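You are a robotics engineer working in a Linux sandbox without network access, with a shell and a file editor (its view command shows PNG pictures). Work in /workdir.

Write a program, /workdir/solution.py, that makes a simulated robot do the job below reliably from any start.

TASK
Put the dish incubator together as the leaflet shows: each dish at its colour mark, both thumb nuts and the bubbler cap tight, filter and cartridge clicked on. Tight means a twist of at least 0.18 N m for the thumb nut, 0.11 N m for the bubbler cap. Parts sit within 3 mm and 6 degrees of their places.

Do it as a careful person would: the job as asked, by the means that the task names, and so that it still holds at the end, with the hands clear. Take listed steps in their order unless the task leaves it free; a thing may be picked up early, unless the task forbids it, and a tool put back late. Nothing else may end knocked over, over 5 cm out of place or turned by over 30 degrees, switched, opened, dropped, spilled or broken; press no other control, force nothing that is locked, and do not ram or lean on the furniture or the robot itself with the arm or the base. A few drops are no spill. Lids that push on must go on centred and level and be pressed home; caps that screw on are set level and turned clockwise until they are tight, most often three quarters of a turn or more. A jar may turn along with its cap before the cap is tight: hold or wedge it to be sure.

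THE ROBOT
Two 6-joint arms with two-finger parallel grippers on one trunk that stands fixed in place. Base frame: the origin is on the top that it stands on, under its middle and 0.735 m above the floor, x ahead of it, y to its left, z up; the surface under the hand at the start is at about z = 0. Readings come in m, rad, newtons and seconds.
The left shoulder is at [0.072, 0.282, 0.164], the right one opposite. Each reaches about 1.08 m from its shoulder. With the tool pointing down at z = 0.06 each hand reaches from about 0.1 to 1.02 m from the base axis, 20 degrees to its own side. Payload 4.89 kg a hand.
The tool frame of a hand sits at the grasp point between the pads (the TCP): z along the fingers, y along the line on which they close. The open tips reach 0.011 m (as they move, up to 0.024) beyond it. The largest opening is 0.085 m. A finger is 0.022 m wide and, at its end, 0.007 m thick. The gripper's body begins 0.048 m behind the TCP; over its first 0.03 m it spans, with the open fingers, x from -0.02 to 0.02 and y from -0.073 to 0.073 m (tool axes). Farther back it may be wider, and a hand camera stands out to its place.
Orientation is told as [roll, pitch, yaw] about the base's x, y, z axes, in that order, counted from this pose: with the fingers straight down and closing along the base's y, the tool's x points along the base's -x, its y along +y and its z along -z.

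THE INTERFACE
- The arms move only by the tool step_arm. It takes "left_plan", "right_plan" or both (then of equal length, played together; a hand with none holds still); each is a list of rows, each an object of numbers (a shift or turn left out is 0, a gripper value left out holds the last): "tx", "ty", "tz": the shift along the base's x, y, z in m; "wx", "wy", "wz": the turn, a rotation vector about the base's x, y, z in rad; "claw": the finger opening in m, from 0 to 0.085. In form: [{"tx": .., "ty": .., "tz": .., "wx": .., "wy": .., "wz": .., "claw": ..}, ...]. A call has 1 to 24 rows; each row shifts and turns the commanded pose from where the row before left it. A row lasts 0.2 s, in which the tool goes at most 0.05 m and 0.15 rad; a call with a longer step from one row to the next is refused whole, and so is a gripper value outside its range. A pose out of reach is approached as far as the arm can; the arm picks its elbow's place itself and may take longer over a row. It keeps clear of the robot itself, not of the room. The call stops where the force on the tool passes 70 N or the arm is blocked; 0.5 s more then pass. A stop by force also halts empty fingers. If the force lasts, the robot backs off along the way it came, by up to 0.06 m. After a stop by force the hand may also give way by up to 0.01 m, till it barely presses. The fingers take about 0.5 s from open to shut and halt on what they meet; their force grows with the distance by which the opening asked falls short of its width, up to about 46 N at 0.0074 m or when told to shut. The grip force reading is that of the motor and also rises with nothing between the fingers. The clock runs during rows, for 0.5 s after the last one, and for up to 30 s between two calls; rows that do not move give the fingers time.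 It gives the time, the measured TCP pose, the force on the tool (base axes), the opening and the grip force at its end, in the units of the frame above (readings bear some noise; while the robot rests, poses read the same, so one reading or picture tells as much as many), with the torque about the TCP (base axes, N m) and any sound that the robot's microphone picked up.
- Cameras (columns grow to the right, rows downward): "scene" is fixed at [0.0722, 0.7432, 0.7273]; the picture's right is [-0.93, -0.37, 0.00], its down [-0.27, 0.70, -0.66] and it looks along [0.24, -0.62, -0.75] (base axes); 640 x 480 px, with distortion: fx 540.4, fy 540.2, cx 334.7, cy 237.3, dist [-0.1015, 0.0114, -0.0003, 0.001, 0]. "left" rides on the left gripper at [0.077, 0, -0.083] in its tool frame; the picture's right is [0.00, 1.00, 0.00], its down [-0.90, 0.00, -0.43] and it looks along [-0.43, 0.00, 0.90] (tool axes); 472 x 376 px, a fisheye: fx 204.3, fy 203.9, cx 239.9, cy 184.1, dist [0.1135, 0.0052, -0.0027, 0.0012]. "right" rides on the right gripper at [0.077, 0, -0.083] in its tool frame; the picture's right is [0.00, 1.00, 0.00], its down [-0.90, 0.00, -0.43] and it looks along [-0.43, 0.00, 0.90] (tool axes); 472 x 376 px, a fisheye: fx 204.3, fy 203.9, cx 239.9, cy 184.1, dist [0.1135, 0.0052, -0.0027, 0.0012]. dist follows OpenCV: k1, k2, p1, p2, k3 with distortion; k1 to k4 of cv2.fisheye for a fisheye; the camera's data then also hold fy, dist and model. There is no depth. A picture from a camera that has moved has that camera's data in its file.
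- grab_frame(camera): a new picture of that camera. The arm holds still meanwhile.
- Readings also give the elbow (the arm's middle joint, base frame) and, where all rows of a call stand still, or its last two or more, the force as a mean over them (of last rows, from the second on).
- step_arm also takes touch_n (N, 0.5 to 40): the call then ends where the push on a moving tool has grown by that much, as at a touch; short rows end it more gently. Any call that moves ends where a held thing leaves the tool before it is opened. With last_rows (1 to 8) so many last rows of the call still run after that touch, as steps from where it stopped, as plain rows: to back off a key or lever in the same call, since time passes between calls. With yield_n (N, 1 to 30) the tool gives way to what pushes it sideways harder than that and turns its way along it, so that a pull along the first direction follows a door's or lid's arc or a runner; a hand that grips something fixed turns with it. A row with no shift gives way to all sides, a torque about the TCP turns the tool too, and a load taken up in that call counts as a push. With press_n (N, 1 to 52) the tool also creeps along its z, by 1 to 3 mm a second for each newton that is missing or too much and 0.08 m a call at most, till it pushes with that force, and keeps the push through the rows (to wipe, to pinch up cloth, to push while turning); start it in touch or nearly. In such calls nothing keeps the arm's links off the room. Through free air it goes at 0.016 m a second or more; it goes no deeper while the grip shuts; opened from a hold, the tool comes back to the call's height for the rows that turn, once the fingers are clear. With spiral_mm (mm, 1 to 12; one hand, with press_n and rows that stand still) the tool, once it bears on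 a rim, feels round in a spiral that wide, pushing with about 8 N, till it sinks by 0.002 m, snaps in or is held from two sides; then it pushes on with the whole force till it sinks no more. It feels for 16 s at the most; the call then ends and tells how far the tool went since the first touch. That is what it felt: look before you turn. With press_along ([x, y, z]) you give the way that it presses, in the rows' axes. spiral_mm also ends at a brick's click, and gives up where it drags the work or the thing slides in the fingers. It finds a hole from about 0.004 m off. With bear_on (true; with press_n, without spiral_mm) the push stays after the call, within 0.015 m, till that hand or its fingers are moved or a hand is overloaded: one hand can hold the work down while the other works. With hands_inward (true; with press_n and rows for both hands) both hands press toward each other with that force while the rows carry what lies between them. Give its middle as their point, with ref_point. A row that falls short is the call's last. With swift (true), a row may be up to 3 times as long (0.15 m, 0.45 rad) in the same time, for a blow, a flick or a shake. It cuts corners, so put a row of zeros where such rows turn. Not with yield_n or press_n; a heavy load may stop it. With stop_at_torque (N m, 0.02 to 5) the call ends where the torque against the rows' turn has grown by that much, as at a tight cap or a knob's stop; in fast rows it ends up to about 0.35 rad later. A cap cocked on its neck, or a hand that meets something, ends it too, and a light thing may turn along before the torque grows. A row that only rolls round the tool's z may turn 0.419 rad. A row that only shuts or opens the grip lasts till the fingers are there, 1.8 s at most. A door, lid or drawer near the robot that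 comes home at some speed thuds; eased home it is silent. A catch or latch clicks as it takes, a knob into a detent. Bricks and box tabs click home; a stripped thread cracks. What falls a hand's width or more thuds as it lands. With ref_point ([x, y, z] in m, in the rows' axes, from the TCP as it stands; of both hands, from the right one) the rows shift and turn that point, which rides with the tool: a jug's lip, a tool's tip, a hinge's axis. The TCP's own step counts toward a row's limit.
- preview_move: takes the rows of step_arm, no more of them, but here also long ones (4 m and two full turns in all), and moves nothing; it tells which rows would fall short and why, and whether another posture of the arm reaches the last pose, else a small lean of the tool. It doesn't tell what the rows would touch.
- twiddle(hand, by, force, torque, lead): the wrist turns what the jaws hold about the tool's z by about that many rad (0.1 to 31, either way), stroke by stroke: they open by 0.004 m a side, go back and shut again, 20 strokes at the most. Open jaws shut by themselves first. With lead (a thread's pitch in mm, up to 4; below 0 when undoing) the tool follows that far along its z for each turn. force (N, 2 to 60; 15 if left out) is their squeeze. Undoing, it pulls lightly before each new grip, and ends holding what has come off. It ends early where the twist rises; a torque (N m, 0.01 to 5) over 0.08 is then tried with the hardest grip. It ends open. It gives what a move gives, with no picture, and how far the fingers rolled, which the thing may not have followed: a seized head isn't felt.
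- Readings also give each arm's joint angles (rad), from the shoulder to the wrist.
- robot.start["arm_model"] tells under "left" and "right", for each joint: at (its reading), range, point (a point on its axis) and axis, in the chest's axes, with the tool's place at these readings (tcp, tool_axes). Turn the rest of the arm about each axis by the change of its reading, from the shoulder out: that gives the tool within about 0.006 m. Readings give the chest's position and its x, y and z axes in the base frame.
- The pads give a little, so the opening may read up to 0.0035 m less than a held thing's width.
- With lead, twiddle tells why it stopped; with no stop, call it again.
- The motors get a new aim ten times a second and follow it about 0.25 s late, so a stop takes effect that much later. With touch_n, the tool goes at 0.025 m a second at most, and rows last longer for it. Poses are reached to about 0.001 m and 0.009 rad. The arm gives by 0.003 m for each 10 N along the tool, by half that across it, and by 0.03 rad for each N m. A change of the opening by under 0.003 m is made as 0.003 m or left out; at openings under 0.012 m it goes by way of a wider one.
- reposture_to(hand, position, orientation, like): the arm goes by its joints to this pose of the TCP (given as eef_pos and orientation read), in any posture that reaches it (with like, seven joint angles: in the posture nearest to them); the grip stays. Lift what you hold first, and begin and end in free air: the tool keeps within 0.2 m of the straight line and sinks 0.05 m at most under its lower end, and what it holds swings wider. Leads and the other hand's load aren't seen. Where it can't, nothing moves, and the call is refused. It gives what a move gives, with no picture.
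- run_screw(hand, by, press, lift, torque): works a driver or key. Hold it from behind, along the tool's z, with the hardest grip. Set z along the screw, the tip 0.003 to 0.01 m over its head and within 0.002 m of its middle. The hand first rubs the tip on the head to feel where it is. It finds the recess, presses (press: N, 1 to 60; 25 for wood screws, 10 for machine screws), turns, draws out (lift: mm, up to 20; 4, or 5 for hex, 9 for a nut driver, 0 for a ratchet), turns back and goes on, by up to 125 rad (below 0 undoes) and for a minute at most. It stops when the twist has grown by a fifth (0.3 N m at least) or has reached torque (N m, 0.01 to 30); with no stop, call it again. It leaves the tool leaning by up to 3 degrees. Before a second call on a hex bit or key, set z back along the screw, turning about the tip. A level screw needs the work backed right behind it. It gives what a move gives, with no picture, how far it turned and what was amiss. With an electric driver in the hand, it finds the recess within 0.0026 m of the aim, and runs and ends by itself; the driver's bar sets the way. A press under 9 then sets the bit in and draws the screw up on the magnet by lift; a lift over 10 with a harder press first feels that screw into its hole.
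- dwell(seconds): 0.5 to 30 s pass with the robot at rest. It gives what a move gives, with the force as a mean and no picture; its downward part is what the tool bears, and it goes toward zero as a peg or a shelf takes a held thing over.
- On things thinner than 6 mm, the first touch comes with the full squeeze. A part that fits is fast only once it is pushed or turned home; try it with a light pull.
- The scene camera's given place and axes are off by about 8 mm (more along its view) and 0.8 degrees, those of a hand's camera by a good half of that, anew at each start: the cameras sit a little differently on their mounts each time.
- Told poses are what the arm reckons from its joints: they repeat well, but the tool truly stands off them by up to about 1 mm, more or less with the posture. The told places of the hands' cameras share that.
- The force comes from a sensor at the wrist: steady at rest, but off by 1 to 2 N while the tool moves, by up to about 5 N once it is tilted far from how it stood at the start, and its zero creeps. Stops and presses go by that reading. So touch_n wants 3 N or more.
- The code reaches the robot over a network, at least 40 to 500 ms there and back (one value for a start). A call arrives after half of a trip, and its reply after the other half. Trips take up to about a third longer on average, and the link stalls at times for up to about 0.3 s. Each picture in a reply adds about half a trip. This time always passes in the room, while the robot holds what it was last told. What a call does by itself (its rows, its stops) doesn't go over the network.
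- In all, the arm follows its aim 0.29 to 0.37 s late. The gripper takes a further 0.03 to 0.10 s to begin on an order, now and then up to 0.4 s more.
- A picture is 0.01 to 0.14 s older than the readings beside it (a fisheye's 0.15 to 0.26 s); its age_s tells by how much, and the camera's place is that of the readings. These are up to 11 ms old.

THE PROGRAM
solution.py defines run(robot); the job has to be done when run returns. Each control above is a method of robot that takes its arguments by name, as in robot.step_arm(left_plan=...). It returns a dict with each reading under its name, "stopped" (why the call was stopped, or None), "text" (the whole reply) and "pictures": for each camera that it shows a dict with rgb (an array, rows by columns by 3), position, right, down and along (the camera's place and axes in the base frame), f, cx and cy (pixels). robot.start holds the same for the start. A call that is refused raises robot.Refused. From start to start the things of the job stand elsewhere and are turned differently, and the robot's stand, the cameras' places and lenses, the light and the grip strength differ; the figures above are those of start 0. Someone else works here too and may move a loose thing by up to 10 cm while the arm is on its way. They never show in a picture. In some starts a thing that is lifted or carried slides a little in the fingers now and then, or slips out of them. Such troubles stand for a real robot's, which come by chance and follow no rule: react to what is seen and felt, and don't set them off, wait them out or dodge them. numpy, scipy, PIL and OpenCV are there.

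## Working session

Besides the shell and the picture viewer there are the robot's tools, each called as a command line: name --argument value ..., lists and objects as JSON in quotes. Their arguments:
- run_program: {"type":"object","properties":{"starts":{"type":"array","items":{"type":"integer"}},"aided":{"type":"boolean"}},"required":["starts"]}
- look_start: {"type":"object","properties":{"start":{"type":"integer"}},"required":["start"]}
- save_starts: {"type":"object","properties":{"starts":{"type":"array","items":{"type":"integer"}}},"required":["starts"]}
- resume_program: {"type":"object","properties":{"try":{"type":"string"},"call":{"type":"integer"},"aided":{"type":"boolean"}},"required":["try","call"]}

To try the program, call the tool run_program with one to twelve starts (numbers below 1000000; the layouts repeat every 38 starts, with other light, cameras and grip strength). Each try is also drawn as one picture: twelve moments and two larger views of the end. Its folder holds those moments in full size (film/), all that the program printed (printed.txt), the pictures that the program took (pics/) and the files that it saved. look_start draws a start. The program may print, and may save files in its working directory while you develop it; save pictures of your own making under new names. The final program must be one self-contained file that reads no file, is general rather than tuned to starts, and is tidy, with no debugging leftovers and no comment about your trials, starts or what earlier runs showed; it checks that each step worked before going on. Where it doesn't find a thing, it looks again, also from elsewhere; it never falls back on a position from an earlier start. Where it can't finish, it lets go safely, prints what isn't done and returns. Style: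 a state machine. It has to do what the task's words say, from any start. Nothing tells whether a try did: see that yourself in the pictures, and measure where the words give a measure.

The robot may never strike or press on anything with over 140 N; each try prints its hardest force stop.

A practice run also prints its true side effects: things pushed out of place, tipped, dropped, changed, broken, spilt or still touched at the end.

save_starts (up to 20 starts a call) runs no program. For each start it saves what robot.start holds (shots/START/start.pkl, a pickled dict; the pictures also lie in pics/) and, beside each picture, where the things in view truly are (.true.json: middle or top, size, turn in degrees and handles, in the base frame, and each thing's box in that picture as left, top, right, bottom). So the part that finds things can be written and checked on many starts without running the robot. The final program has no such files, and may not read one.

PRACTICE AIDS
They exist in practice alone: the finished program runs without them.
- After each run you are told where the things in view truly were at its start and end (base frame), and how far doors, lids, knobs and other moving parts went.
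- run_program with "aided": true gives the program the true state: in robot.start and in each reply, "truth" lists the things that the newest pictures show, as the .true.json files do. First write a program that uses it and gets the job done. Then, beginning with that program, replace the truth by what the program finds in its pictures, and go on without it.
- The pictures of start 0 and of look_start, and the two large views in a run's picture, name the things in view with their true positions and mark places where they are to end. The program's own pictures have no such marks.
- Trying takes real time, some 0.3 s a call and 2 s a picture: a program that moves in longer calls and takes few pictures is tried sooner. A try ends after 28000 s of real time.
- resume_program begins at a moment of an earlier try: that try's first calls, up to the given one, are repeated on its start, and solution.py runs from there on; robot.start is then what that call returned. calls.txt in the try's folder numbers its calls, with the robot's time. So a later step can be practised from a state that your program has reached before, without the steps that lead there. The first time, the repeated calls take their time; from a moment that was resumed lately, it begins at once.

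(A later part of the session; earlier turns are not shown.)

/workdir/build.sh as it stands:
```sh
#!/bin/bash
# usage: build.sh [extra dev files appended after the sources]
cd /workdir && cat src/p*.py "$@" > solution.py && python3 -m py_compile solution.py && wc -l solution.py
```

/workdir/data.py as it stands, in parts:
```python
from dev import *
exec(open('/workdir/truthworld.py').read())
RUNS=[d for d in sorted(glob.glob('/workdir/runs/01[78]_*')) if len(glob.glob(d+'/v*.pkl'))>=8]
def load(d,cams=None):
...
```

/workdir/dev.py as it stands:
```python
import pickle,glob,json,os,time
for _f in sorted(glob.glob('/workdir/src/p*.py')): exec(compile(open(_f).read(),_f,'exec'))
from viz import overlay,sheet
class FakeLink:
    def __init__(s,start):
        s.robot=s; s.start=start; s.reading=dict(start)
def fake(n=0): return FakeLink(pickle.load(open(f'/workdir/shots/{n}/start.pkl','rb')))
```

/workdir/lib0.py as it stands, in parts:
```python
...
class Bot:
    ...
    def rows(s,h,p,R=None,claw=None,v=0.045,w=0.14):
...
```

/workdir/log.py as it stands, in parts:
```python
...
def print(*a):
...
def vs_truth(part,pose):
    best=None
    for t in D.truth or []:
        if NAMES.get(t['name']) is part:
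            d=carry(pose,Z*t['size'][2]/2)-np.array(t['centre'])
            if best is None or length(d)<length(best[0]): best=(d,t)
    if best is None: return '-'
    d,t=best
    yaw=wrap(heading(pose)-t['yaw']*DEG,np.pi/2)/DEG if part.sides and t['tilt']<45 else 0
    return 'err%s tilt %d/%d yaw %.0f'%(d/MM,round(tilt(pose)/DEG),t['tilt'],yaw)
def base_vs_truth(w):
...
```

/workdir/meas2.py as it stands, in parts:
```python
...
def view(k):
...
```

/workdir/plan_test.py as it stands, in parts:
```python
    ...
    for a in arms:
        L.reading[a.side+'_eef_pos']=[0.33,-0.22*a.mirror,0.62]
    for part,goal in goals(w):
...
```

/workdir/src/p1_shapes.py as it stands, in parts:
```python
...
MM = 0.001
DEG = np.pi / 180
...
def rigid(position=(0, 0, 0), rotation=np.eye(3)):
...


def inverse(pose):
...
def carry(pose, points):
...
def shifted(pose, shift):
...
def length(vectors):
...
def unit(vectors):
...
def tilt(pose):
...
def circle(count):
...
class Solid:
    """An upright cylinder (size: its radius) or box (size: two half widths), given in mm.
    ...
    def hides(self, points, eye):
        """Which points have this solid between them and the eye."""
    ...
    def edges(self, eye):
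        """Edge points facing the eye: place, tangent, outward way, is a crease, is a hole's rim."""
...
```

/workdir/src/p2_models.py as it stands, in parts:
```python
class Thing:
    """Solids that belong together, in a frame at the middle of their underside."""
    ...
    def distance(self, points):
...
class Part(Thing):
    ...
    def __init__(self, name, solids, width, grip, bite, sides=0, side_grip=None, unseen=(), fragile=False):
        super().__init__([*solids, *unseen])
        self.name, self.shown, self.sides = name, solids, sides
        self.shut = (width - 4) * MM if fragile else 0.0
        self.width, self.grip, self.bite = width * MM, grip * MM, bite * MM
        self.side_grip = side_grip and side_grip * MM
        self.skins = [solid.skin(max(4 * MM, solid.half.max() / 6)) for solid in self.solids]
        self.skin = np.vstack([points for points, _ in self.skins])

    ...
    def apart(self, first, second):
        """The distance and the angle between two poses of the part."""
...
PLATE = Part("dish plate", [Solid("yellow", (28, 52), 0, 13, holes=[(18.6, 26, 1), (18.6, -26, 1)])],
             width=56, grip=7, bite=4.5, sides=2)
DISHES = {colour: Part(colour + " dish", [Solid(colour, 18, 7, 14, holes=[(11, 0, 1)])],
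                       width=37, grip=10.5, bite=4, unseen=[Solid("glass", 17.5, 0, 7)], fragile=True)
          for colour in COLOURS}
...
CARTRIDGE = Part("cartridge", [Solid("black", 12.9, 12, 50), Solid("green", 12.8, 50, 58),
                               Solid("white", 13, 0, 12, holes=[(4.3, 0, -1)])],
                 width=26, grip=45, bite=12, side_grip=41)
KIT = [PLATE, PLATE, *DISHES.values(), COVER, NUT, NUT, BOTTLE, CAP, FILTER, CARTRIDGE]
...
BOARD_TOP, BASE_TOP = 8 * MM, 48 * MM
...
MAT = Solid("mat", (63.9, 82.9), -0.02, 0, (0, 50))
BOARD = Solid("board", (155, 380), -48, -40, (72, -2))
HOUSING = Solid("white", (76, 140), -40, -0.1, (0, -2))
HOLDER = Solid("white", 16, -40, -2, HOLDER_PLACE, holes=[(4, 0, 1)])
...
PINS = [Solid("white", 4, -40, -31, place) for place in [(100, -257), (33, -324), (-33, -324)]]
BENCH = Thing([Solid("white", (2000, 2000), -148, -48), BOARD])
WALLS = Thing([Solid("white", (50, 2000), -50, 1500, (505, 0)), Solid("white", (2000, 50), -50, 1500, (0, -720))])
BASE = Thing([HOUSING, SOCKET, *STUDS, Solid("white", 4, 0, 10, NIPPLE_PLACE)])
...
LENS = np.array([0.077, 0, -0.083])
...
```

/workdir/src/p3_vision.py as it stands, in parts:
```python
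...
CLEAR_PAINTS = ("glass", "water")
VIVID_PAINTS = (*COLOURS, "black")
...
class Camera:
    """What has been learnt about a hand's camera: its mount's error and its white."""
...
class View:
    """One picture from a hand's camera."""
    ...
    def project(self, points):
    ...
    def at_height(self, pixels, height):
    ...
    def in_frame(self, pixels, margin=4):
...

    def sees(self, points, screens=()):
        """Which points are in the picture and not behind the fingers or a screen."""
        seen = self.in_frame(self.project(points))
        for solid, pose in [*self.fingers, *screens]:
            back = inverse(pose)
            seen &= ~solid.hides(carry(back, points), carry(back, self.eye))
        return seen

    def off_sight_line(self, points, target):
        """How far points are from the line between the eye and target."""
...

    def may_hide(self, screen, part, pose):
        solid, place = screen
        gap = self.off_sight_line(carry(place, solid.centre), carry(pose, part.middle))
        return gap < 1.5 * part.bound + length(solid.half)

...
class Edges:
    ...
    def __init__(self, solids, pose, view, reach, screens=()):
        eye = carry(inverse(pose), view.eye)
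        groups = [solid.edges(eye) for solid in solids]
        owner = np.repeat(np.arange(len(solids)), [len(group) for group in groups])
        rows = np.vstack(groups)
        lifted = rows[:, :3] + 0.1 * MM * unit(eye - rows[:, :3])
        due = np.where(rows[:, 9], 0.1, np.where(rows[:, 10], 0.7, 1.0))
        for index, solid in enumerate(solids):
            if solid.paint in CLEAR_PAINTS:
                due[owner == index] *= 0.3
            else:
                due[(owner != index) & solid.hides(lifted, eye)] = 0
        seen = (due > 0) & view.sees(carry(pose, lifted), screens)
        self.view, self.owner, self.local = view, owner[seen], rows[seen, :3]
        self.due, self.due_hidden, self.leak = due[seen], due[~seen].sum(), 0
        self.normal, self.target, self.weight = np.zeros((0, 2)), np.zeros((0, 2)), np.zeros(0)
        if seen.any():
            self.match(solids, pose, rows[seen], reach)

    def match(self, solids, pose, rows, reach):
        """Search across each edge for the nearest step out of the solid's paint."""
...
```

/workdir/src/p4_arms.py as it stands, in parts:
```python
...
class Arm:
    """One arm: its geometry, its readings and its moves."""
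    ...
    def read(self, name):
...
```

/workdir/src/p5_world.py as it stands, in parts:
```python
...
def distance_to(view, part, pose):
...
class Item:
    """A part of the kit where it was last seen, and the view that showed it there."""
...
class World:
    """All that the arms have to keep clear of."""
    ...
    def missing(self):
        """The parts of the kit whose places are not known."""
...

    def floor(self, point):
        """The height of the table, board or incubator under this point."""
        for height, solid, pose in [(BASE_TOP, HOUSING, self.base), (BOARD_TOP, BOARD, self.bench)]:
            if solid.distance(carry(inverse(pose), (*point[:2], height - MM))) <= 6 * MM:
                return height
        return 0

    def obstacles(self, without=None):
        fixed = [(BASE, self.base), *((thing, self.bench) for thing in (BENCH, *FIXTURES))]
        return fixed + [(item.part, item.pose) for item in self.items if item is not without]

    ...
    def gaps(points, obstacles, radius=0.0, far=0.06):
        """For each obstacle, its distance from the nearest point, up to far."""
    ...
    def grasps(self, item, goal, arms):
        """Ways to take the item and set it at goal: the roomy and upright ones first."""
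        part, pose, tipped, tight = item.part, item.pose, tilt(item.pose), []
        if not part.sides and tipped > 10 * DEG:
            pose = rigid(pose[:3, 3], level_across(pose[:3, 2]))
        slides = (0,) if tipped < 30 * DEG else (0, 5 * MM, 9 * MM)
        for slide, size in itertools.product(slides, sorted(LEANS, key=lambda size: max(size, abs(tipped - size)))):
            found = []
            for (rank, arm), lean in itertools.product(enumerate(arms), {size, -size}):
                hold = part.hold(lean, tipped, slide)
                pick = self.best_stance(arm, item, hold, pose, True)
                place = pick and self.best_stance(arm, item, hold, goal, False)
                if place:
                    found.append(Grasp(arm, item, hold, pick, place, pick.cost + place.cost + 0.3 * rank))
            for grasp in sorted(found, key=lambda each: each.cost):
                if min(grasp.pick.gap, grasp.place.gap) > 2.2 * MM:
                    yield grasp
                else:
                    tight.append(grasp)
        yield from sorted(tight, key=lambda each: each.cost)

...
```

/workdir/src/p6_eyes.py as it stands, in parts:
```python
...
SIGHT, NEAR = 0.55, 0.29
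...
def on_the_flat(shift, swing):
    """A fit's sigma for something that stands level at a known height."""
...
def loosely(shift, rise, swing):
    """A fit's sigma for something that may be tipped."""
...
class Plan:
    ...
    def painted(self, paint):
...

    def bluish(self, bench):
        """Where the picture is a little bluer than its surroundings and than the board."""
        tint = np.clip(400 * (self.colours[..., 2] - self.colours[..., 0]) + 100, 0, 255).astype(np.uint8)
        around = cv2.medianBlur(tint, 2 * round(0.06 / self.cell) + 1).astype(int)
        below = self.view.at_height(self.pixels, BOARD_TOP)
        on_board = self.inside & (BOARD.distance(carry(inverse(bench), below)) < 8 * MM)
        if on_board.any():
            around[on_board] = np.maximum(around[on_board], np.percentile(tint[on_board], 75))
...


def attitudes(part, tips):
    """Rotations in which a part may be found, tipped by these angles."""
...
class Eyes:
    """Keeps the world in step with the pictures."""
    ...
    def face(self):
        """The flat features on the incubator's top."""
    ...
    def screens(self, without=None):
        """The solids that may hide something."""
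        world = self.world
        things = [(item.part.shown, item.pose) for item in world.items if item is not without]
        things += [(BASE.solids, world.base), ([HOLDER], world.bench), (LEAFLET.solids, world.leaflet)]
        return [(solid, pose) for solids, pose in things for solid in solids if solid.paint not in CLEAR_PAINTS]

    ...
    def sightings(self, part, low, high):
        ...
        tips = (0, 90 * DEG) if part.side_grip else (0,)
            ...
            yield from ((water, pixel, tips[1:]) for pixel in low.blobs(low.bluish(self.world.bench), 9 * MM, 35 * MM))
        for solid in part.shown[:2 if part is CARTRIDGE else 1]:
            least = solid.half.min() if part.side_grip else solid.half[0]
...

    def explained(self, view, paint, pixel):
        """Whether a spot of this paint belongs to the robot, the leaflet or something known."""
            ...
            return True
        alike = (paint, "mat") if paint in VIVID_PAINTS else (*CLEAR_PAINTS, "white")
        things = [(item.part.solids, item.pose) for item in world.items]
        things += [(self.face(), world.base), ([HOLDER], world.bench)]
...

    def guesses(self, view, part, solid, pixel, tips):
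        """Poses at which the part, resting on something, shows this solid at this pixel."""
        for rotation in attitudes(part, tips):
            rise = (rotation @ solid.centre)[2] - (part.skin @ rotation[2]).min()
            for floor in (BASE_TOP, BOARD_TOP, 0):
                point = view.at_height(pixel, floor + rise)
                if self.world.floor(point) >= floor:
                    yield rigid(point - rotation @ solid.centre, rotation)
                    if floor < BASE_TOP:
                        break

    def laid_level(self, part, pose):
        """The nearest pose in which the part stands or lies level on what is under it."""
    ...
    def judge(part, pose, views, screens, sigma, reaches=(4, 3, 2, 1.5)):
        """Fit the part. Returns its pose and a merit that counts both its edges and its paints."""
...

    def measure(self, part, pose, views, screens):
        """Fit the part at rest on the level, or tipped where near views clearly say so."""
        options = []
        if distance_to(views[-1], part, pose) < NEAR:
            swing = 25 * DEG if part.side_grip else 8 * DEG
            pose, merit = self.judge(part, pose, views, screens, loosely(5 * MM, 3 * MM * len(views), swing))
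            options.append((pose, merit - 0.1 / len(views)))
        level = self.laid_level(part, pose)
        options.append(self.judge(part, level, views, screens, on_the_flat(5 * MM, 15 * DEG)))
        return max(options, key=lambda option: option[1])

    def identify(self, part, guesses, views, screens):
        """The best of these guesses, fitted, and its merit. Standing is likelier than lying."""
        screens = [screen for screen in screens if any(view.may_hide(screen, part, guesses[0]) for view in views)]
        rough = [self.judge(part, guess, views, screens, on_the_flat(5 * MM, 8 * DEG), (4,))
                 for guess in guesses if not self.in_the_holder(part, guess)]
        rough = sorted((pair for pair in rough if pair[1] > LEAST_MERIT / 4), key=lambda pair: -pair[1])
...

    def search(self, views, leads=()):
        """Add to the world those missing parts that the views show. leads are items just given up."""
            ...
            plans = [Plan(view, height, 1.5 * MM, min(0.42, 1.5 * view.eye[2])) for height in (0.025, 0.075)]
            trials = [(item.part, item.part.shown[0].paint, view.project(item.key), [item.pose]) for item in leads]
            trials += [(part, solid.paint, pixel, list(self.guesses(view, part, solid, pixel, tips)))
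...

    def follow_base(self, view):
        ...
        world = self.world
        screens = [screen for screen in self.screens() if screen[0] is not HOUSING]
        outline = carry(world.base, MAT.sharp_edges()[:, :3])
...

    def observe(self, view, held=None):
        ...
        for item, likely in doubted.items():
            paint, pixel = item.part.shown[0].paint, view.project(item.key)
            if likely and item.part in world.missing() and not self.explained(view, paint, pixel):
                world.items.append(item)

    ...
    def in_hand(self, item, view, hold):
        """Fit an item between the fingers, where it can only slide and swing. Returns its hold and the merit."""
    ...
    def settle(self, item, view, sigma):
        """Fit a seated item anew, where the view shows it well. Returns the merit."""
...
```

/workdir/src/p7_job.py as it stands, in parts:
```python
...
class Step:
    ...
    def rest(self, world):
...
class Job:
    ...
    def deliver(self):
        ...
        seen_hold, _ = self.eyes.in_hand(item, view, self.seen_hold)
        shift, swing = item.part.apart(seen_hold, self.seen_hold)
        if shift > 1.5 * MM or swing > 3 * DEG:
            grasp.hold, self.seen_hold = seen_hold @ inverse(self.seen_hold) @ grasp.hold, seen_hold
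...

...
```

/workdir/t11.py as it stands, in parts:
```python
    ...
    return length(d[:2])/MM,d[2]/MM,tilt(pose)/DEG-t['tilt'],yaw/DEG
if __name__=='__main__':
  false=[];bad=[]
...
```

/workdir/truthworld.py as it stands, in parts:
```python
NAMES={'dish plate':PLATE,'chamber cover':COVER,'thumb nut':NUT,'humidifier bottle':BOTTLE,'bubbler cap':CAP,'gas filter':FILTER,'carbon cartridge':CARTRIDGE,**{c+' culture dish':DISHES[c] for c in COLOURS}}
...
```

```bash
cd /workdir && cut -c1-190 runs/020_start0/log.txt | head -120
```

```text
survey   None        c29 v0 t45 cpu7.6 missing [] {'blue': (69, 93), 'red': (69, 7), 'green': (-69, 93), 'yellow': (-69, 7)} cam [array([ 1.4, -2.1, -3. ]), array([ 1.8,  2.2, -4.2])]
inspect  dish plate  c33 v10 t61 cpu0.5 
plan     dish plate  c35 v11 t66 cpu0.1 right lean 0/0 gap 8.0/8.1 aside False
approach dish plate  c39 v11 t76 cpu0.3 err[ 0.2 -0.1 -0.5] tilt 0/0 yaw -0
     in_hand q 0.61 d[-0.4 -0.1  1. ] a[ 0.  -0.3 -0.2] err[ 0.  -0.3 -1.4] tilt 0/0 yaw -0
grip     dish plate  c43 v12 t82 cpu0.1 w 55.9 plan err[-0.4 -0.2 -0.4] tilt 0/0 yaw -1
     in_hand q 0.62 d[0.  0.4 0.1] a[-0.  -0.1 -0.1] err[ 0.1 -0.3 -0.7] tilt 0/0 yaw 1
deliver  dish plate  c45 v13 t86 cpu0.1 hold err[-0.2 -0.6  0.4] tilt 0/0 yaw 0 base[ 0.2 -0. ]
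     feel True [-0.  -0.4  0.2] F [ 0.1  0.  -1.6]
seat     dish plate  c50 v14 t95 cpu0.0 
     settle dish plate m 0.52 d[-0.3  0.1 -0. ] a0.7 err[-0.4 -0.5 -0.5] tilt 0/0 yaw 0 base[ 0.2 -0.3]
check    dish plate  c51 v14 t95 cpu0.8 
plan     dish plate  c51 v15 t95 cpu3.2 
dish plate: neither hand can take it
recover  dish plate  c52 v15 t101 cpu0.0 
seek     dish plate  c56 v15 t111 cpu0.3 
inspect  dish plate  c59 v16 t114 cpu0.2 
plan     dish plate  c59 v17 t114 cpu3.2 
dish plate: neither hand can take it
recover  dish plate  c60 v17 t120 cpu0.0 
seek     dish plate  c63 v17 t124 cpu0.3 
inspect  dish plate  c66 v18 t128 cpu0.2 
plan     dish plate  c66 v19 t128 cpu3.3 
dish plate: neither hand can take it
recover  dish plate  c67 v19 t133 cpu0.0 
seek     dish plate  c70 v19 t137 cpu0.2 
inspect  dish plate  c73 v20 t140 cpu0.3 
plan     dish plate  c76 v21 t148 cpu0.1 right lean 0/0 gap 8.0/8.1 aside False
approach dish plate  c78 v21 t154 cpu0.2 err[-0.5 -0.1 -1.8] tilt 1/0 yaw -0
dish plate: it lies otherwise than it seemed
recover  dish plate  c79 v22 t156 cpu0.0 
plan     dish plate  c79 v22 t156 cpu3.4 
dish plate: neither hand can take it
recover  dish plate  c80 v22 t161 cpu0.0 
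seek     dish plate  c85 v22 t174 cpu0.3 
plan     dish plate  c88 v23 t182 cpu0.1 right lean 0/0 gap 8.0/8.1 aside False
approach dish plate  c90 v23 t188 cpu0.2 err[-0.5 -0.2 -0.5] tilt 0/0 yaw -0
     in_hand q 0.65 d[-0.1  0.2  2.3] a[-0.  -0.6  0. ] err[-0.1 -0.  -1.6] tilt 1/0 yaw 0
grip     dish plate  c94 v24 t194 cpu0.0 w 55.9 plan err[ 0.1 -0.2  0.7] tilt 0/0 yaw 0
     in_hand q 0.64 d[-0.   0.4  0.3] a[ 0.  -0.1  0. ] err[-0.1  0.5 -1.5] tilt 1/1 yaw 0
deliver  dish plate  c96 v25 t199 cpu0.3 hold err[-0.2 -0.   1.1] tilt 1/1 yaw 0 base[-0.2 -0.3]
     feel True [-0.4 -0.4  1.4] F [ 0.4  0.  -1.3]
seat     dish plate  c101 v26 t208 cpu0.0 
     settle dish plate m 0.54 d[-0.7 -0.1 -0. ] a0.2 err[-0.4  0.5 -0.5] tilt 0/0 yaw 1 base[ 0.  -0.4]
check    dish plate  c102 v26 t208 cpu0.1 
inspect  blue dish   c106 v27 t213 cpu1.5 
plan     blue dish   c107 v28 t213 cpu0.7 right lean 0/0 gap 9.8/5.8 aside False
approach blue dish   c110 v28 t219 cpu0.2 err[-0.7 -0.1 -0. ] tilt 0/0 yaw 0
     in_hand q 0.75 d[0.1 0.3 1.1] a[-0.   1.2  0. ] err[-0.4 -0.1 -1.7] tilt 1/0 yaw 0
grip     blue dish   c114 v29 t226 cpu0.0 w 36.9 plan err[-0.1 -0.1 -0.6] tilt 0/0 yaw 0
     settle dish plate m 0.56 d[ 0.5  0.  -0. ] a0.2 err[-0.  -0.7 -0.5] tilt 0/0 yaw 0 base[ 0.  -0.5]
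     in_hand q 0.74 d[-1.6 -0.1  1.6] a[-0.  -2.5 -0. ] err[ 0.3  2.  -2.7] tilt 2/0 yaw 0
deliver  blue dish   c116 v30 t230 cpu0.7 hold err[ 0.6  2.1 -1.6] tilt 3/0 yaw 0 base[ 0.  -0.5]
     feel True [0.1 0.8 0.2] F [ 0.4 -0.7  0. ]
seat     blue dish   c121 v31 t240 cpu0.0 
     settle blue dish m 0.74 d[-1.  -0.2 -0. ] a0.0 err[-0.2 -0.5 -0. ] tilt 0/0 yaw 0 base[ 0.  -0.5]
check    blue dish   c122 v31 t240 cpu0.1 
plan     red dish    c123 v32 t240 cpu0.9 right lean 0/0 gap 9.8/5.8 aside False
approach red dish    c125 v32 t245 cpu0.2 err[-0.2  0.4 -0. ] tilt 0/0 yaw 0
     in_hand q 0.74 d[0.1 0.4 2.9] a[ 0. -0.  0.] err[ 0.1  0.5 -1.9] tilt 0/0 yaw 0
grip     red dish    c129 v33 t251 cpu0.1 w 36.9 plan err[0.5 0.3 1. ] tilt 0/0 yaw 0
     settle dish plate m 0.49 d[ 0.4 -0.2 -0. ] a0.2 err[-0.3 -0.2 -0.5] tilt 0/0 yaw 1 base[-0.3 -1. ]
     in_hand q 0.70 d[-1.1 -0.3  1.6] a[-0.  -0.6 -0. ] err[ 0.5  1.7 -3.2] tilt 1/0 yaw 0
deliver  red dish    c131 v34 t255 cpu0.2 hold err[ 0.8  1.5 -0.3] tilt 1/0 yaw 0 base[-0.3 -1. ]
     feel True [-0.2  0.4  2.5] F [ 0.1  0.  -0.4]
     . step_arm ['the right tool went since the first touch: [0.002, 0.003, -0.003]', 'stopped in row 3 (right hand): it sank and bears again, or is held from two sides'] z 86.8
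seat     red dish    c137 v35 t275 cpu0.0 
     settle red dish m 0.69 d[0.3 1.6 0. ] a0.0 err[-1.  -0.2 -0. ] tilt 0/0 yaw 0 base[-0.3 -0.7]
check    red dish    c138 v35 t275 cpu0.1 
plan     green dish  c139 v36 t275 cpu1.0 right lean 0/0 gap 9.8/5.8 aside False
approach green dish  c141 v36 t280 cpu0.2 err[-0.3 -0.3 -0. ] tilt 0/0 yaw 0
     in_hand q 0.67 d[0.1 0.2 0.9] a[-0.   2.2  0. ] err[-0.2  0.4 -0.4] tilt 3/0 yaw 0
grip     green dish  c145 v37 t286 cpu0.1 w 36.9 plan err[0.  0.2 0.5] tilt 1/0 yaw 0
     settle dish plate m 0.32 d[0. 0. 0.] a0.0 err[ 0.3  0.6 -0.5] tilt 0/0 yaw 1 base[ 0.7 -0.2]
     in_hand q 0.71 d[ 0.2 -0.  -0.8] a[-0. -0.  0.] err[-1.2 -0.4 -0.2] tilt 2/1 yaw 0
deliver  green dish  c147 v38 t291 cpu0.2 hold err[-0.8 -0.3 -0. ] tilt 0/1 yaw 0 base[ 0.7 -0.2]
     feel True [ 0.2 -0.3  0.3] F [-0.2  0.5  0.8]
seat     green dish  c152 v39 t300 cpu0.0 
     settle green dish m 0.72 d[-0.1 -0.3 -0. ] a0.0 err[-0.6 -0.5 -0. ] tilt 0/0 yaw 0 base[ 0.8 -0.6]
check    green dish  c153 v39 t300 cpu0.1 
plan     yellow dish c154 v40 t300 cpu0.9 right lean 0/0 gap 9.8/5.8 aside False
approach yellow dish c156 v40 t305 cpu0.2 err[-0.2 -0.5 -0. ] tilt 0/0 yaw 0
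     in_hand q 0.62 d[-0.7 -0.   2.8] a[ 0.  -0.7 -0. ] err[-0.2  0.8 -2.5] tilt 1/0 yaw 0
grip     yellow dish c160 v41 t312 cpu0.1 w 36.9 plan err[-0.3  0.   0.3] tilt 0/0 yaw 0
     settle dish plate m 0.29 d[0. 0. 0.] a0.0 err[ 0.4 -1.4 -0.5] tilt 0/0 yaw 1 base[ 0.4 -0.1]
     in_hand q 0.13 d[-0.6  0.3  0.2] a[0.  0.6 0. ] err[ 1.7 -0.3 -2.4] tilt 0/0 yaw 0
deliver  yellow dish c162 v42 t317 cpu0.2 hold err[0.5 0.  0.7] tilt 0/0 yaw 0 base[ 0.4 -0.1]
     feel True [-0.3 -0.   0.2] F [-0.2 -0.1  0.5]
seat     yellow dish c167 v43 t327 cpu0.0 
     settle yellow dish m -0.35 d[0. 0. 0.] a0.0 err[ 0.3 -0.7  0. ] tilt 0/0 yaw 0 base[ 0.2 -0.2]
check    yellow dish c168 v43 t327 cpu0.1 
yellow dish: it does not sit right
recover  yellow dish c169 v44 t329 cpu0.0 
plan     yellow dish c170 v44 t329 cpu0.7 right lean 0/0 gap 5.8/5.8 aside False
approach yellow dish c172 v44 t331 cpu0.2 err[ 0.3 -0.7  0. ] tilt 0/0 yaw 0
yellow dish: it is no longer where it was seen
recover  yellow dish c173 v45 t334 cpu0.0 
seek     yellow dish c252 v45 t488 cpu5.8 
yellow dish: it was not found
recover  yellow dish c252 v66 t488 cpu0.0 
seek     yellow dish c343 v66 t687 cpu6.3 
yellow dish: it was not found
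recover  yellow dish c343 v87 t687 cpu0.0 
seek     yellow dish c435 v87 t885 cpu5.0 
yellow dish: it was not found
Not done: yellow dish, cover, thumb nut, thumb nut, bottle, bubbler cap, gas filter, cartridge
finish   yellow dish c436 v108 t890 cpu0.0 
real 718 s, calls 439, pictures 108
```

```bash
cd /workdir && cat > rv.py <<'E'
from dev import *
exec(open('/workdir/truthworld.py').read())
np.set_printoptions(precision=1,suppress=True,linewidth=200)
BYNAME={p.name:p for p in KIT}
def rd(r): return glob.glob('/workdir/runs/%s*'%r)[0] if not r.startswith('/') else r
def getview(r,n):
    x=pickle.load(open(rd(r)+'/v%03d.pkl'%n,'rb')); pic=dict(x['pic']); pic['rgb']=cv2.imdecode(pic['rgb'],1)
    c=Camera(); c.error=x['error']; c.white=x['white']; v=View(pic,c,x['tool'],x['opening'],x['body']); v.x=x; v.n=n; v.truth=x['truth']; v.label=x['label']
    return v
def state(r,n):
    """view n and the world as it was just before it"""
    v=getview(r,n); x=v.x; L=fake(0); w=World([Arm(L,'left'),Arm(L,'right')]); w.base,w.bench,w.leaflet_shift=x['base'],x['bench'],x['shift']
    for a in w.arms: L.reading[a.side+'_eef_pos']=a.rest[:3,3]
    e=Eyes(w); e.marks=x['marks']
    for name,pose,seated,dist,vn in x['items']:
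        it=Item(BYNAME[name],pose); it.seated=seated; it.distance=dist
        if vn is not None and dist<NEAR: it.view=getview(r,vn)
        w.items.append(it)
    return v,w,e
def full(v): return np.clip(225*np.maximum(v.image[:,:,::-1],0)**0.8,0,255).astype(np.uint8)[::-1,::-1].copy()
def show(r,ns,cols=3,items=True,out='/workdir/view/a.png'):
    ims=[]
    for n in ns:
        v=getview(r,n); im=cv2.resize(full(v)[::-1,::-1].copy(),None,fx=1.3,fy=1.3,interpolation=cv2.INTER_CUBIC)
        try: its=getview(r,n+1).x['items']
        except Exception: its=v.x['items']
        for name,pose,seated,dist,vn in its if items else []:
            eye=carry(inverse(pose),v.eye)
            for s in BYNAME[name].shown:
                for p in v.project(carry(pose,s.edges(eye)[::2,:3])):
                    if np.abs(p).max()<2000: cv2.circle(im,tuple(int(c) for c in (p+.5)*1.3),0,(255,0,255),-1)
        im=im[::-1,::-1].copy(); cv2.putText(im,'%d %s %s'%(n,v.label,v.x['part']),(5,20),0,.6,(0,0,255),2); ims.append(im)
    while len(ims)%cols: ims.append(ims[0]*0)
    cv2.imwrite(out,np.vstack([np.hstack(ims[i:i+cols]) for i in range(0,len(ims),cols)]))
def vs(part,pose,T):
    best=None
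    for t in T or []:
        if NAMES.get(t['name']) is part:
            d=carry(pose,Z*t['size'][2]/2)-np.array(t['centre'])
            if best is None or length(d)<length(best[0]): best=(d,t)
    if best is None: return '-'
    return 'err%s tilt %d/%d'%(best[0]/MM,round(tilt(pose)/DEG),best[1]['tilt'])
if __name__=='__main__':
    import sys; show(sys.argv[1],[int(a) for a in sys.argv[2:]],cols=min(3,len(sys.argv)-2),items=not os.environ.get('RAW'))
E
RAW=1 python3 rv.py 020 29 30 31 41 42 43
```

```text
(no output)
```

View /workdir/view/a.png

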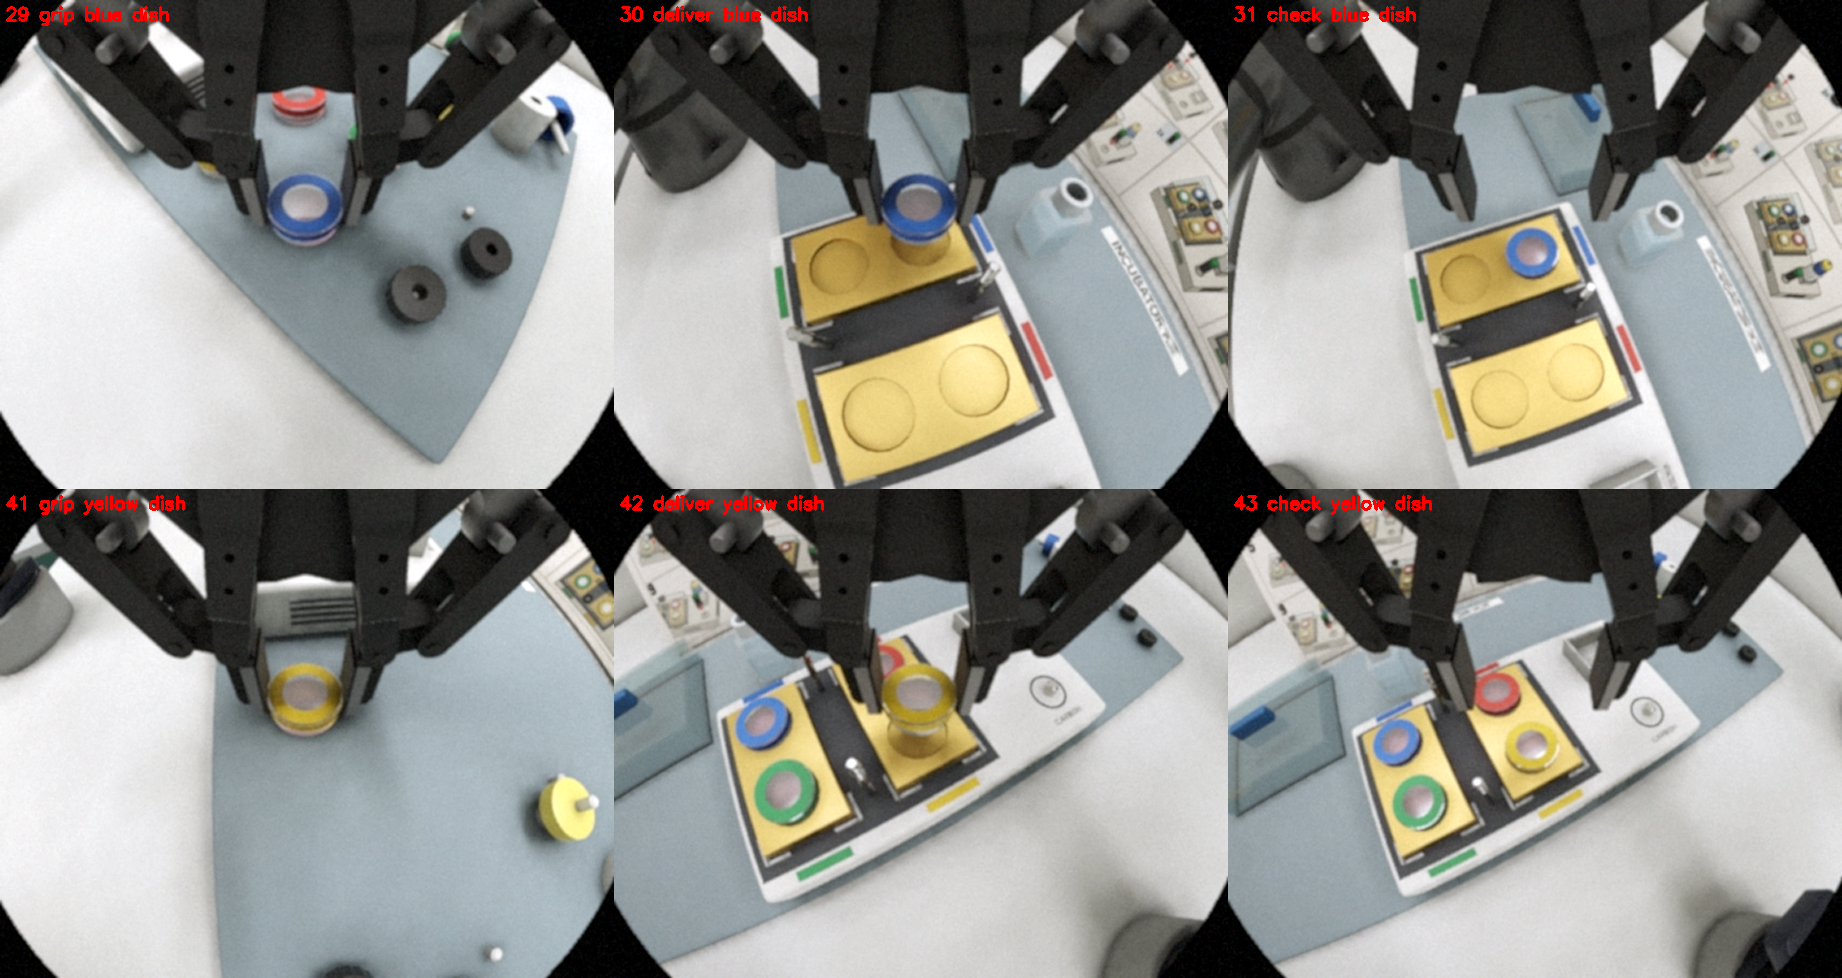

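```bash
cd /workdir && cat > ed.py <<'E'
def sub(f,a,b,n=1):
    f='/workdir/'+f if '/' in f or f.endswith('.py') else __import__('glob').glob('/workdir/src/%s*'%f)[0]
    s=open(f).read(); assert s.count(a)>=1,(f,a); open(f,'w').write(s.replace(a,b,n))
def between(f,a,b,new):
    f=__import__('glob').glob('/workdir/src/%s*'%f)[0] if not f.endswith('.py') else '/workdir/'+f
    s=open(f).read(); i=s.index(a); j=s.index(b,i) if b else len(s); open(f,'w').write(s[:i]+new+s[j:])
E
python3 - <<'E'
from ed import *
sub('p3','''    def sees(self, points, screens=()):
        """Which points are in the picture and not behind the fingers or a screen."""
        seen = self.in_frame(self.project(points))
        for solid, pose in [*self.fingers, *screens]:
            back = inverse(pose)
            seen &= ~solid.hides(carry(back, points), carry(back, self.eye))
        return seen
''','''    def behind(self, points, screens):
        hidden = np.zeros(len(points), bool)
        for solid, pose in screens:
            back = inverse(pose)
            hidden |= solid.hides(carry(back, points), carry(back, self.eye))
        return hidden

    def sees(self, points, screens=()):
        """Which points are in the picture and not behind the fingers or a screen."""
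        return self.in_frame(self.project(points)) & ~self.behind(points, [*self.fingers, *screens])

    def blends(self, points, paint, screens):
        """Which points are seen against something of this paint."""
        alike = (paint, "hand", "mat") if paint == "black" else (paint,)
        backdrop = [screen for screen in [*self.fingers, *screens] if screen[0].paint in alike]
        return self.behind(2 * points - self.eye, backdrop)
''')
sub('p3','''        seen = (due > 0) & view.sees(carry(pose, lifted), screens)
''','''        seen = (due > 0) & view.sees(carry(pose, lifted), screens)
        beside = carry(pose, rows[:, :3] + 2 * MM * unit(rows[:, 6:9]))
        for index, solid in enumerate(solids):
            outline = seen & (owner == index) & ~rows[:, 9:].any(1)
            if solid.paint in VIVID_PAINTS and outline.any():
                due[outline] *= ~view.blends(beside[outline], solid.paint, screens)
        seen &= due > 0
''')
sub('p3','''        solid, place = screen
        gap = self.off_sight_line(carry(place, solid.centre), carry(pose, part.middle))
''','''        """Whether a screen may be in front of the part or right behind it."""
        solid, place = screen
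        gap = self.off_sight_line(carry(place, solid.centre), 2 * carry(pose, part.middle) - self.eye)
''')
sub('p3','def may_hide','def may_matter')
sub('p6','may_hide','may_matter',9)
sub('p6','''        things += [(BASE.solids, world.base), ([HOLDER]''','''        things += [([*BASE.solids, MAT], world.base), ([HOLDER]''')
sub('p6','''"""The solids that may hide something."""''','''"""The solids that may hide something or be its backdrop."""''')
sub('p6','''if screen[0] is not HOUSING]''','''if screen[0] not in (HOUSING, MAT)]''')
sub('p6','''    def bluish(self''','''    def windows(self, paint, radius):
        """The pixels at the middles of round gaps of about this radius in a paint."""
        count, labels = cv2.connectedComponents((~self.painted(paint)).astype(np.uint8))
        shares = np.bincount(labels.ravel()) * self.cell ** 2 / (np.pi * radius ** 2)
        return [self.pixels[labels == label].mean(0) for label in range(1, count) if 0.5 < shares[label] < 2.5]

    def bluish(self''')
sub('p6','''        for solid in part.shown[:2 if part is CARTRIDGE else 1]:''','''        if part is DISHES["yellow"]:
            yield from ((part.solids[1], pixel, tips) for pixel in low.windows("yellow", 11 * MM))
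        for solid in part.shown[:2 if part is CARTRIDGE else 1]:''')
sub('p6','''        alike = (paint, "mat") if paint in VIVID_PAINTS else (*CLEAR_PAINTS, "white")
''','''        alike = (paint, "mat") if paint in VIVID_PAINTS else (*CLEAR_PAINTS, "white")
''')
between('p6','    def measure(self','    def identify','''    def measure(self, part, pose, views, screens):
        """Fit the part at rest on the level, or tipped where near views clearly say so."""
        options = []
        if distance_to(views[-1], part, pose) < NEAR:
            swing = 25 * DEG if part.side_grip else 8 * DEG
            pose, merit = self.judge(part, pose, views, screens, loosely(5 * MM, 3 * MM * len(views), swing))
            shift, swing = part.apart(pose, self.laid_level(part, pose))
            if shift > 4 * MM or swing > 3 * DEG:
                sunk = max(0, -self.world.gaps(carry(pose, part.skin), self.world.obstacles()[:2]).min())
                sight = views[-1].eye - pose[:3, 3]
                options.append((shifted(pose, sunk * sight / sight[2]), merit - 0.1 / len(views)))
        level = self.laid_level(part, pose)
        options.append(self.judge(part, level, views, screens, on_the_flat(5 * MM, 15 * DEG)))
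        return max(options, key=lambda option: option[1])

''')
sub('p6','''trials = [(item.part, item.part.shown[0].paint, view.project(item.key), [item.pose]) for item in leads]''','''trials = [(item.part, item.part.heart, view.project(item.key), [item.pose]) for item in leads]''')
sub('p6','''paint, pixel = item.part.shown[0].paint, view.project(item.key)
            if likely and item.part in world.missing() and not self.explained(view, paint, pixel):''','''pixel = view.project(item.key)
            if likely and item.part in world.missing() and not self.explained(view, item.part.heart, pixel):''')
sub('p2','''        self.shut = (width''','''        self.heart = "glass" if fragile else solids[0].paint
        self.shut = (width''')
sub('p5','slides = (0,) if tipped','slides = (0, 2 * MM) if tipped')
sub('p7','''        shift, swing = item.part.apart(seen_hold, self.seen_hold)
        if shift > 1.5 * MM or swing > 3 * DEG:''','''        before, now = (carry(hold, item.part.shown[0].centre) - LENS for hold in (self.seen_hold, seen_hold))
        if length(np.cross(now, unit(before))) > 1 * MM or item.part.apart(seen_hold, self.seen_hold)[1] > 5 * DEG:
            print("     SLID")''')
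E
cat > a1.py <<'E'
from rv import *
for n in (43,44):
    v,w,e=state('020',n); it=[i for i in w.items if i.part.name=='yellow dish'][0]
    if n==43: print(e.settle(it,v,on_the_flat(3*MM,5*DEG)),vs(it.part,it.pose,v.truth))
    w.items.remove(it); f=e.search([v]); print([(x[2].name,round(x[1],2),x[4]) for x in f],[vs(i.part,i.pose,v.truth) for i in w.items if i.part is it.part])
v,w,e=state('020',42); it=[i for i in w.items if i.part.name=='yellow dish'][0]
h,q=e.in_hand(it,v,v.x['hold']); print(q,vs(it.part,v.tool@h,v.truth))
for i in w.items:
    if i.part is PLATE: print(e.settle(i,v,on_the_flat(1*MM,1*DEG)),vs(i.part,i.pose,v.truth))
E
python3 a1.py; python3 t11.py 2>&1 | cut -c1-170 | tail -50
```

```text
0.9030948995162474 err[-0.8  0.   0. ] tilt 0/0
[('yellow dish', np.float64(0.58), 'glass')] ['err[ 3.  -1.6 -9. ] tilt 0/0']
[('yellow dish', np.float64(0.58), 'glass')] ['err[ 3.  -1.7 -9. ] tilt 0/0']
0.5720291194526774 err[ 1.5 -0.2 -2.1] tilt 1/0
0.5501654920601186 err[-0.1  0.3 -0.5] tilt 0/0
0.30356640593080764 err[ 0.8 -1.9 -0.5] tilt 0/0
39 bench [0.1 0.4] -0.0 leaflet -5 true -4 0.2s 8.3s n101 missing []
49 bench [0.6 0.4] -0.1 leaflet -50 true -57 0.1s 6.1s n74 missing []
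70 bench [-0.9  0.8] -0.0 leaflet -25 true -27 0.2s 7.0s n84 missing ['dish plate', 'bottle']
    BAD bubbler cap 0.69 [25.6 -0.  -0.   0. ]
38 bench [-0.5  0.1] -0.0 leaflet 0 true -2 0.1s 6.6s n85 missing []
40 bench [0.  0.6] -0.0 leaflet -10 true -3 0.1s 7.0s n94 missing []
41 bench [-0.2  0.2] 0.0 leaflet 0 true -1 0.1s 6.2s n77 missing []
42 bench [0.5 0.5] -0.0 leaflet -5 true -2 0.1s 6.0s n74 missing []
43 bench [-0.3  0.3] 0.0 leaflet -5 true -2 0.1s 6.8s n90 missing ['thumb nut']
    BAD dish plate 0.64 [ 4.4 -6.5 -9.   0.9]
    BAD cartridge 0.46 [ 4.5 -0.2 -0.   0. ]
44 bench [-0.7 -0.2] 0.0 leaflet -5 true -1 0.1s 3.0s n34 missing -
46 bench [0.1 0.8] 0.0 leaflet 0 true -3 0.1s 2.7s n39 missing -
47 bench [0.1 0.8] 0.1 leaflet -5 true -3 0.1s 6.9s n96 missing []
    BAD thumb nut 0.74 [ 4.4  9.5 46.   0. ]
    BAD bottle 0.64 [ 1.9 -0.   0.  13.4]
    BAD dish plate 0.61 [ 5.5 -6.5 -7.   0.5]
48 bench [-0.2  0.4] 0.1 leaflet 0 true -3 0.1s 6.5s n84 missing []
    BAD cartridge 0.46 [ 0.5 -0.2  0.   0. ]
    BAD thumb nut 0.41 [0.7 0.  0.  0. ]
50 bench [0.2 0.3] 0.0 leaflet 0 true -3 0.1s 7.4s n85 missing []
51 bench [0.5 0.9] -0.0 leaflet 5 true 6 0.1s 6.9s n85 missing []
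    BAD bottle 0.75 [ 0.6 -0.   0.   9.7]
    BAD dish plate 0.65 [ 4.9 -6.5 -6.   1.2]
```

```bash
cd /workdir && python3 - <<'E'
from ed import *
between('p5','    def floor(self','    def obstacles','''    def tops(self):
        """The level faces that something may rest on, the highest first: height, solid and pose."""
        faces = [(item.part.solids[-1], item.pose) for item in self.items if item.seated and item.part.sides == 2]
        faces += [(HOUSING, self.base), (BOARD, self.bench), (TABLE, self.bench)]
        tops = [(carry(pose, solid.centre)[2] + solid.half[2], solid, pose) for solid, pose in faces]
        return sorted(tops, key=lambda top: -top[0])

    def floor(self, point):
        """The height of the face under this point."""
        return next((height for height, solid, pose in self.tops()
                     if solid.distance(carry(inverse(pose), (*point[:2], height - MM))) <= 6 * MM), 0)

''')
sub('p2','''BENCH = Thing([Solid("white", (2000, 2000), -148, -48), BOARD])''','''TABLE = Solid("white", (2000, 2000), -148, -48)
BENCH = Thing([TABLE, BOARD])''')
sub('p6','''            for floor in (BASE_TOP, BOARD_TOP, 0):
                point = view.at_height(pixel, floor + rise)
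                if self.world.floor(point) >= floor:
                    yield rigid(point - rotation @ solid.centre, rotation)
                    if floor < BASE_TOP:
                        break''','''            for height, face, pose in tops:
                point = view.at_height(pixel, height + rise)
                if face.distance(carry(inverse(pose), point - (rise + MM) * Z)) <= 6 * MM:
                    yield rigid(point - rotation @ solid.centre, rotation)
                    if face is BOARD:
                        break''')
sub('p6','''        for rotation in attitudes(part, tips):
            rise =''','''        tops = self.world.tops()
        for rotation in attitudes(part, tips):
            rise =''')
E
python3 a1.py; ./build.sh log.py
```

```text
0.9030948995162474 err[-0.8  0.   0. ] tilt 0/0
[('yellow dish', np.float64(0.88), 'glass')] ['err[-2.5  0.7  4. ] tilt 0/0']
[('yellow dish', np.float64(0.86), 'glass')] ['err[-2.3  0.6  4. ] tilt 0/0']
0.5720291194526774 err[ 1.5 -0.2 -2.1] tilt 1/0
0.5501654920601186 err[-0.1  0.3 -0.5] tilt 0/0
0.30356640593080764 err[ 0.8 -1.9 -0.5] tilt 0/0
1849 solution.py
```

run_program --starts '[0,3]' --aided true

```text
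start 0: the program ran to its end; ended at 694 s after 387 calls; force stops 0; side effects: none; picture: runs/021_start0/film.png
truly, at the start (base frame, m): dish plate middle [0.219, 0.294, 0.015], turned 157.0 degrees; dish plate middle [0.256, 0.41, 0.015], turned 101.0 degrees; blue culture dish middle [0.263, -0.174, 0.015], turned -86.0 degrees; red culture dish middle [0.323, -0.105, 0.015], turned -86.0 degrees; green culture dish middle [0.327, -0.169, 0.015], turned -86.0 degrees; yellow culture dish middle [0.258, -0.109, 0.015], turned -86.0 degrees; chamber cover middle [0.4, 0.342, 0.037], turned -86.0 degrees; humidifier bottle middle [0.405, 0.18, 0.042], turned 88.0 degrees; thumb nut middle [0.268, -0.241, 0.015], turned -86.0 degrees; thumb nut middle [0.313, -0.256, 0.015], turned 166.0 degrees; bubbler cap middle [0.454, -0.237, 0.025], turned 28.0 degrees; gas filter middle [0.382, -0.18, 0.024], turned -95.0 degrees; carbon cartridge middle [0.514, -0.15, 0.021], turned 64.0 degrees; incubator leaflet middle [0.618, 0.108, 0.133], turned -86.0 degrees; incubator kit board middle [0.349, 0.088, 0.023], turned -86.0 degrees
truly, at the end (base frame, m): dish plate middle [0.276, 0.092, 0.055], turned 94.0 degrees; dish plate middle [0.269, 0.178, 0.055], turned 94.0 degrees; blue culture dish middle [0.295, 0.18, 0.064], turned -58.0 degrees; red culture dish middle [0.303, 0.094, 0.064], turned -86.0 degrees; green culture dish middle [0.244, 0.175, 0.064], turned -72.0 degrees; yellow culture dish middle [0.25, 0.09, 0.064], turned 173.0 degrees; chamber cover middle [0.274, 0.135, 0.077], turned -86.0 degrees; humidifier bottle middle [0.405, 0.18, 0.042], turned 88.0 degrees; thumb nut middle [0.268, -0.241, 0.015], turned -86.0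 degrees; thumb nut middle [0.313, -0.256, 0.015], turned 166.0 degrees; bubbler cap middle [0.463, -0.251, 0.025], turned -58.0 degrees; gas filter middle [0.382, -0.18, 0.024], turned -95.0 degrees; carbon cartridge middle [0.511, -0.148, 0.021], turned 150.0 degrees
cover: it does not sit right
cover: it cannot be made out from above
cover: it was not found
cover: it was not found
cover: it was not found
Not done: cover, thumb nut, thumb nut, bottle, bubbler cap, gas filter, cartridge
real 567 s, calls 387, pictures 104

start 3: the program ran to its end; ended at 990 s after 282 calls; force stops 0; side effects: none; picture: runs/021_start3/film.png
truly, at the start (base frame, m): dish plate middle [0.204, 0.154, 0.015], turned -75.0 degrees; dish plate middle [0.181, 0.285, 0.015], turned -94.0 degrees; blue culture dish middle [0.259, -0.317, 0.015], turned 69.0 degrees; red culture dish middle [0.373, -0.216, 0.015], turned 127.0 degrees; green culture dish middle [0.335, -0.288, 0.015], turned -78.0 degrees; yellow culture dish middle [0.287, -0.237, 0.015], turned 122.0 degrees; chamber cover middle [0.336, 0.229, 0.037], turned -78.0 degrees; humidifier bottle middle [0.362, 0.061, 0.042], turned -132.0 degrees; thumb nut middle [0.276, -0.402, 0.015], turned -72.0 degrees; thumb nut middle [0.372, -0.371, 0.015], turned 159.0 degrees; bubbler cap middle [0.503, -0.338, 0.025], turned 113.0 degrees; gas filter middle [0.414, -0.305, 0.024], turned 93.0 degrees; carbon cartridge middle [0.477, -0.229, 0.021], turned -79.0 degrees; incubator leaflet middle [0.584, 0.027, 0.133], turned -78.0 degrees; incubator kit board middle [0.32, -0.03, 0.023], turned -78.0 degrees; incubator base middle [0.25, -0.046, 0.055], turned -78.0 degrees
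truly, at the end (base frame, m): dish plate middle [0.23, 0.047, 0.055], turned -78.0 degrees; dish plate middle [0.248, -0.037, 0.055], turned 101.0 degrees; blue culture dish middle [0.255, 0.052, 0.064], turned 98.0 degrees; red culture dish middle [0.273, -0.031, 0.064], turned 110.0 degrees; green culture dish middle [0.206, 0.042, 0.064], turned -150.0 degrees; yellow culture dish middle [0.222, -0.042, 0.064], turned 156.0 degrees; chamber cover middle [0.239, 0.005, 0.077], turned -78.0 degrees; humidifier bottle middle [0.298, -0.127, 0.082], turned -168.0 degrees; thumb nut middle [0.196, -0.004, 0.093], turned -23.0 degrees; thumb nut middle [0.282, 0.015, 0.093], turned 164.0 degrees; bubbler cap middle [0.49, -0.344, 0.024], turned -156.0 degrees; gas filter middle [0.414, -0.305, 0.024], turned 93.0 degrees; carbon cartridge middle [0.474, -0.23, 0.021], turned -164.0 degrees
bubbler cap: neither hand can take it
bubbler cap: neither hand can take it
bubbler cap: neither hand can take it
bubbler cap: neither hand can take it
bubbler cap: neither hand can take it
bubbler cap: neither hand can take it
bubbler cap: neither hand can take it
bubbler cap: neither hand can take it
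bubbler cap: neither hand can take it
bubbler cap: neither hand can take it
bubbler cap: neither hand can take it
bubbler cap: neither hand can take it
Not done: bubbler cap, gas filter, cartridge
real 1260 s, calls 282, pictures 65
```

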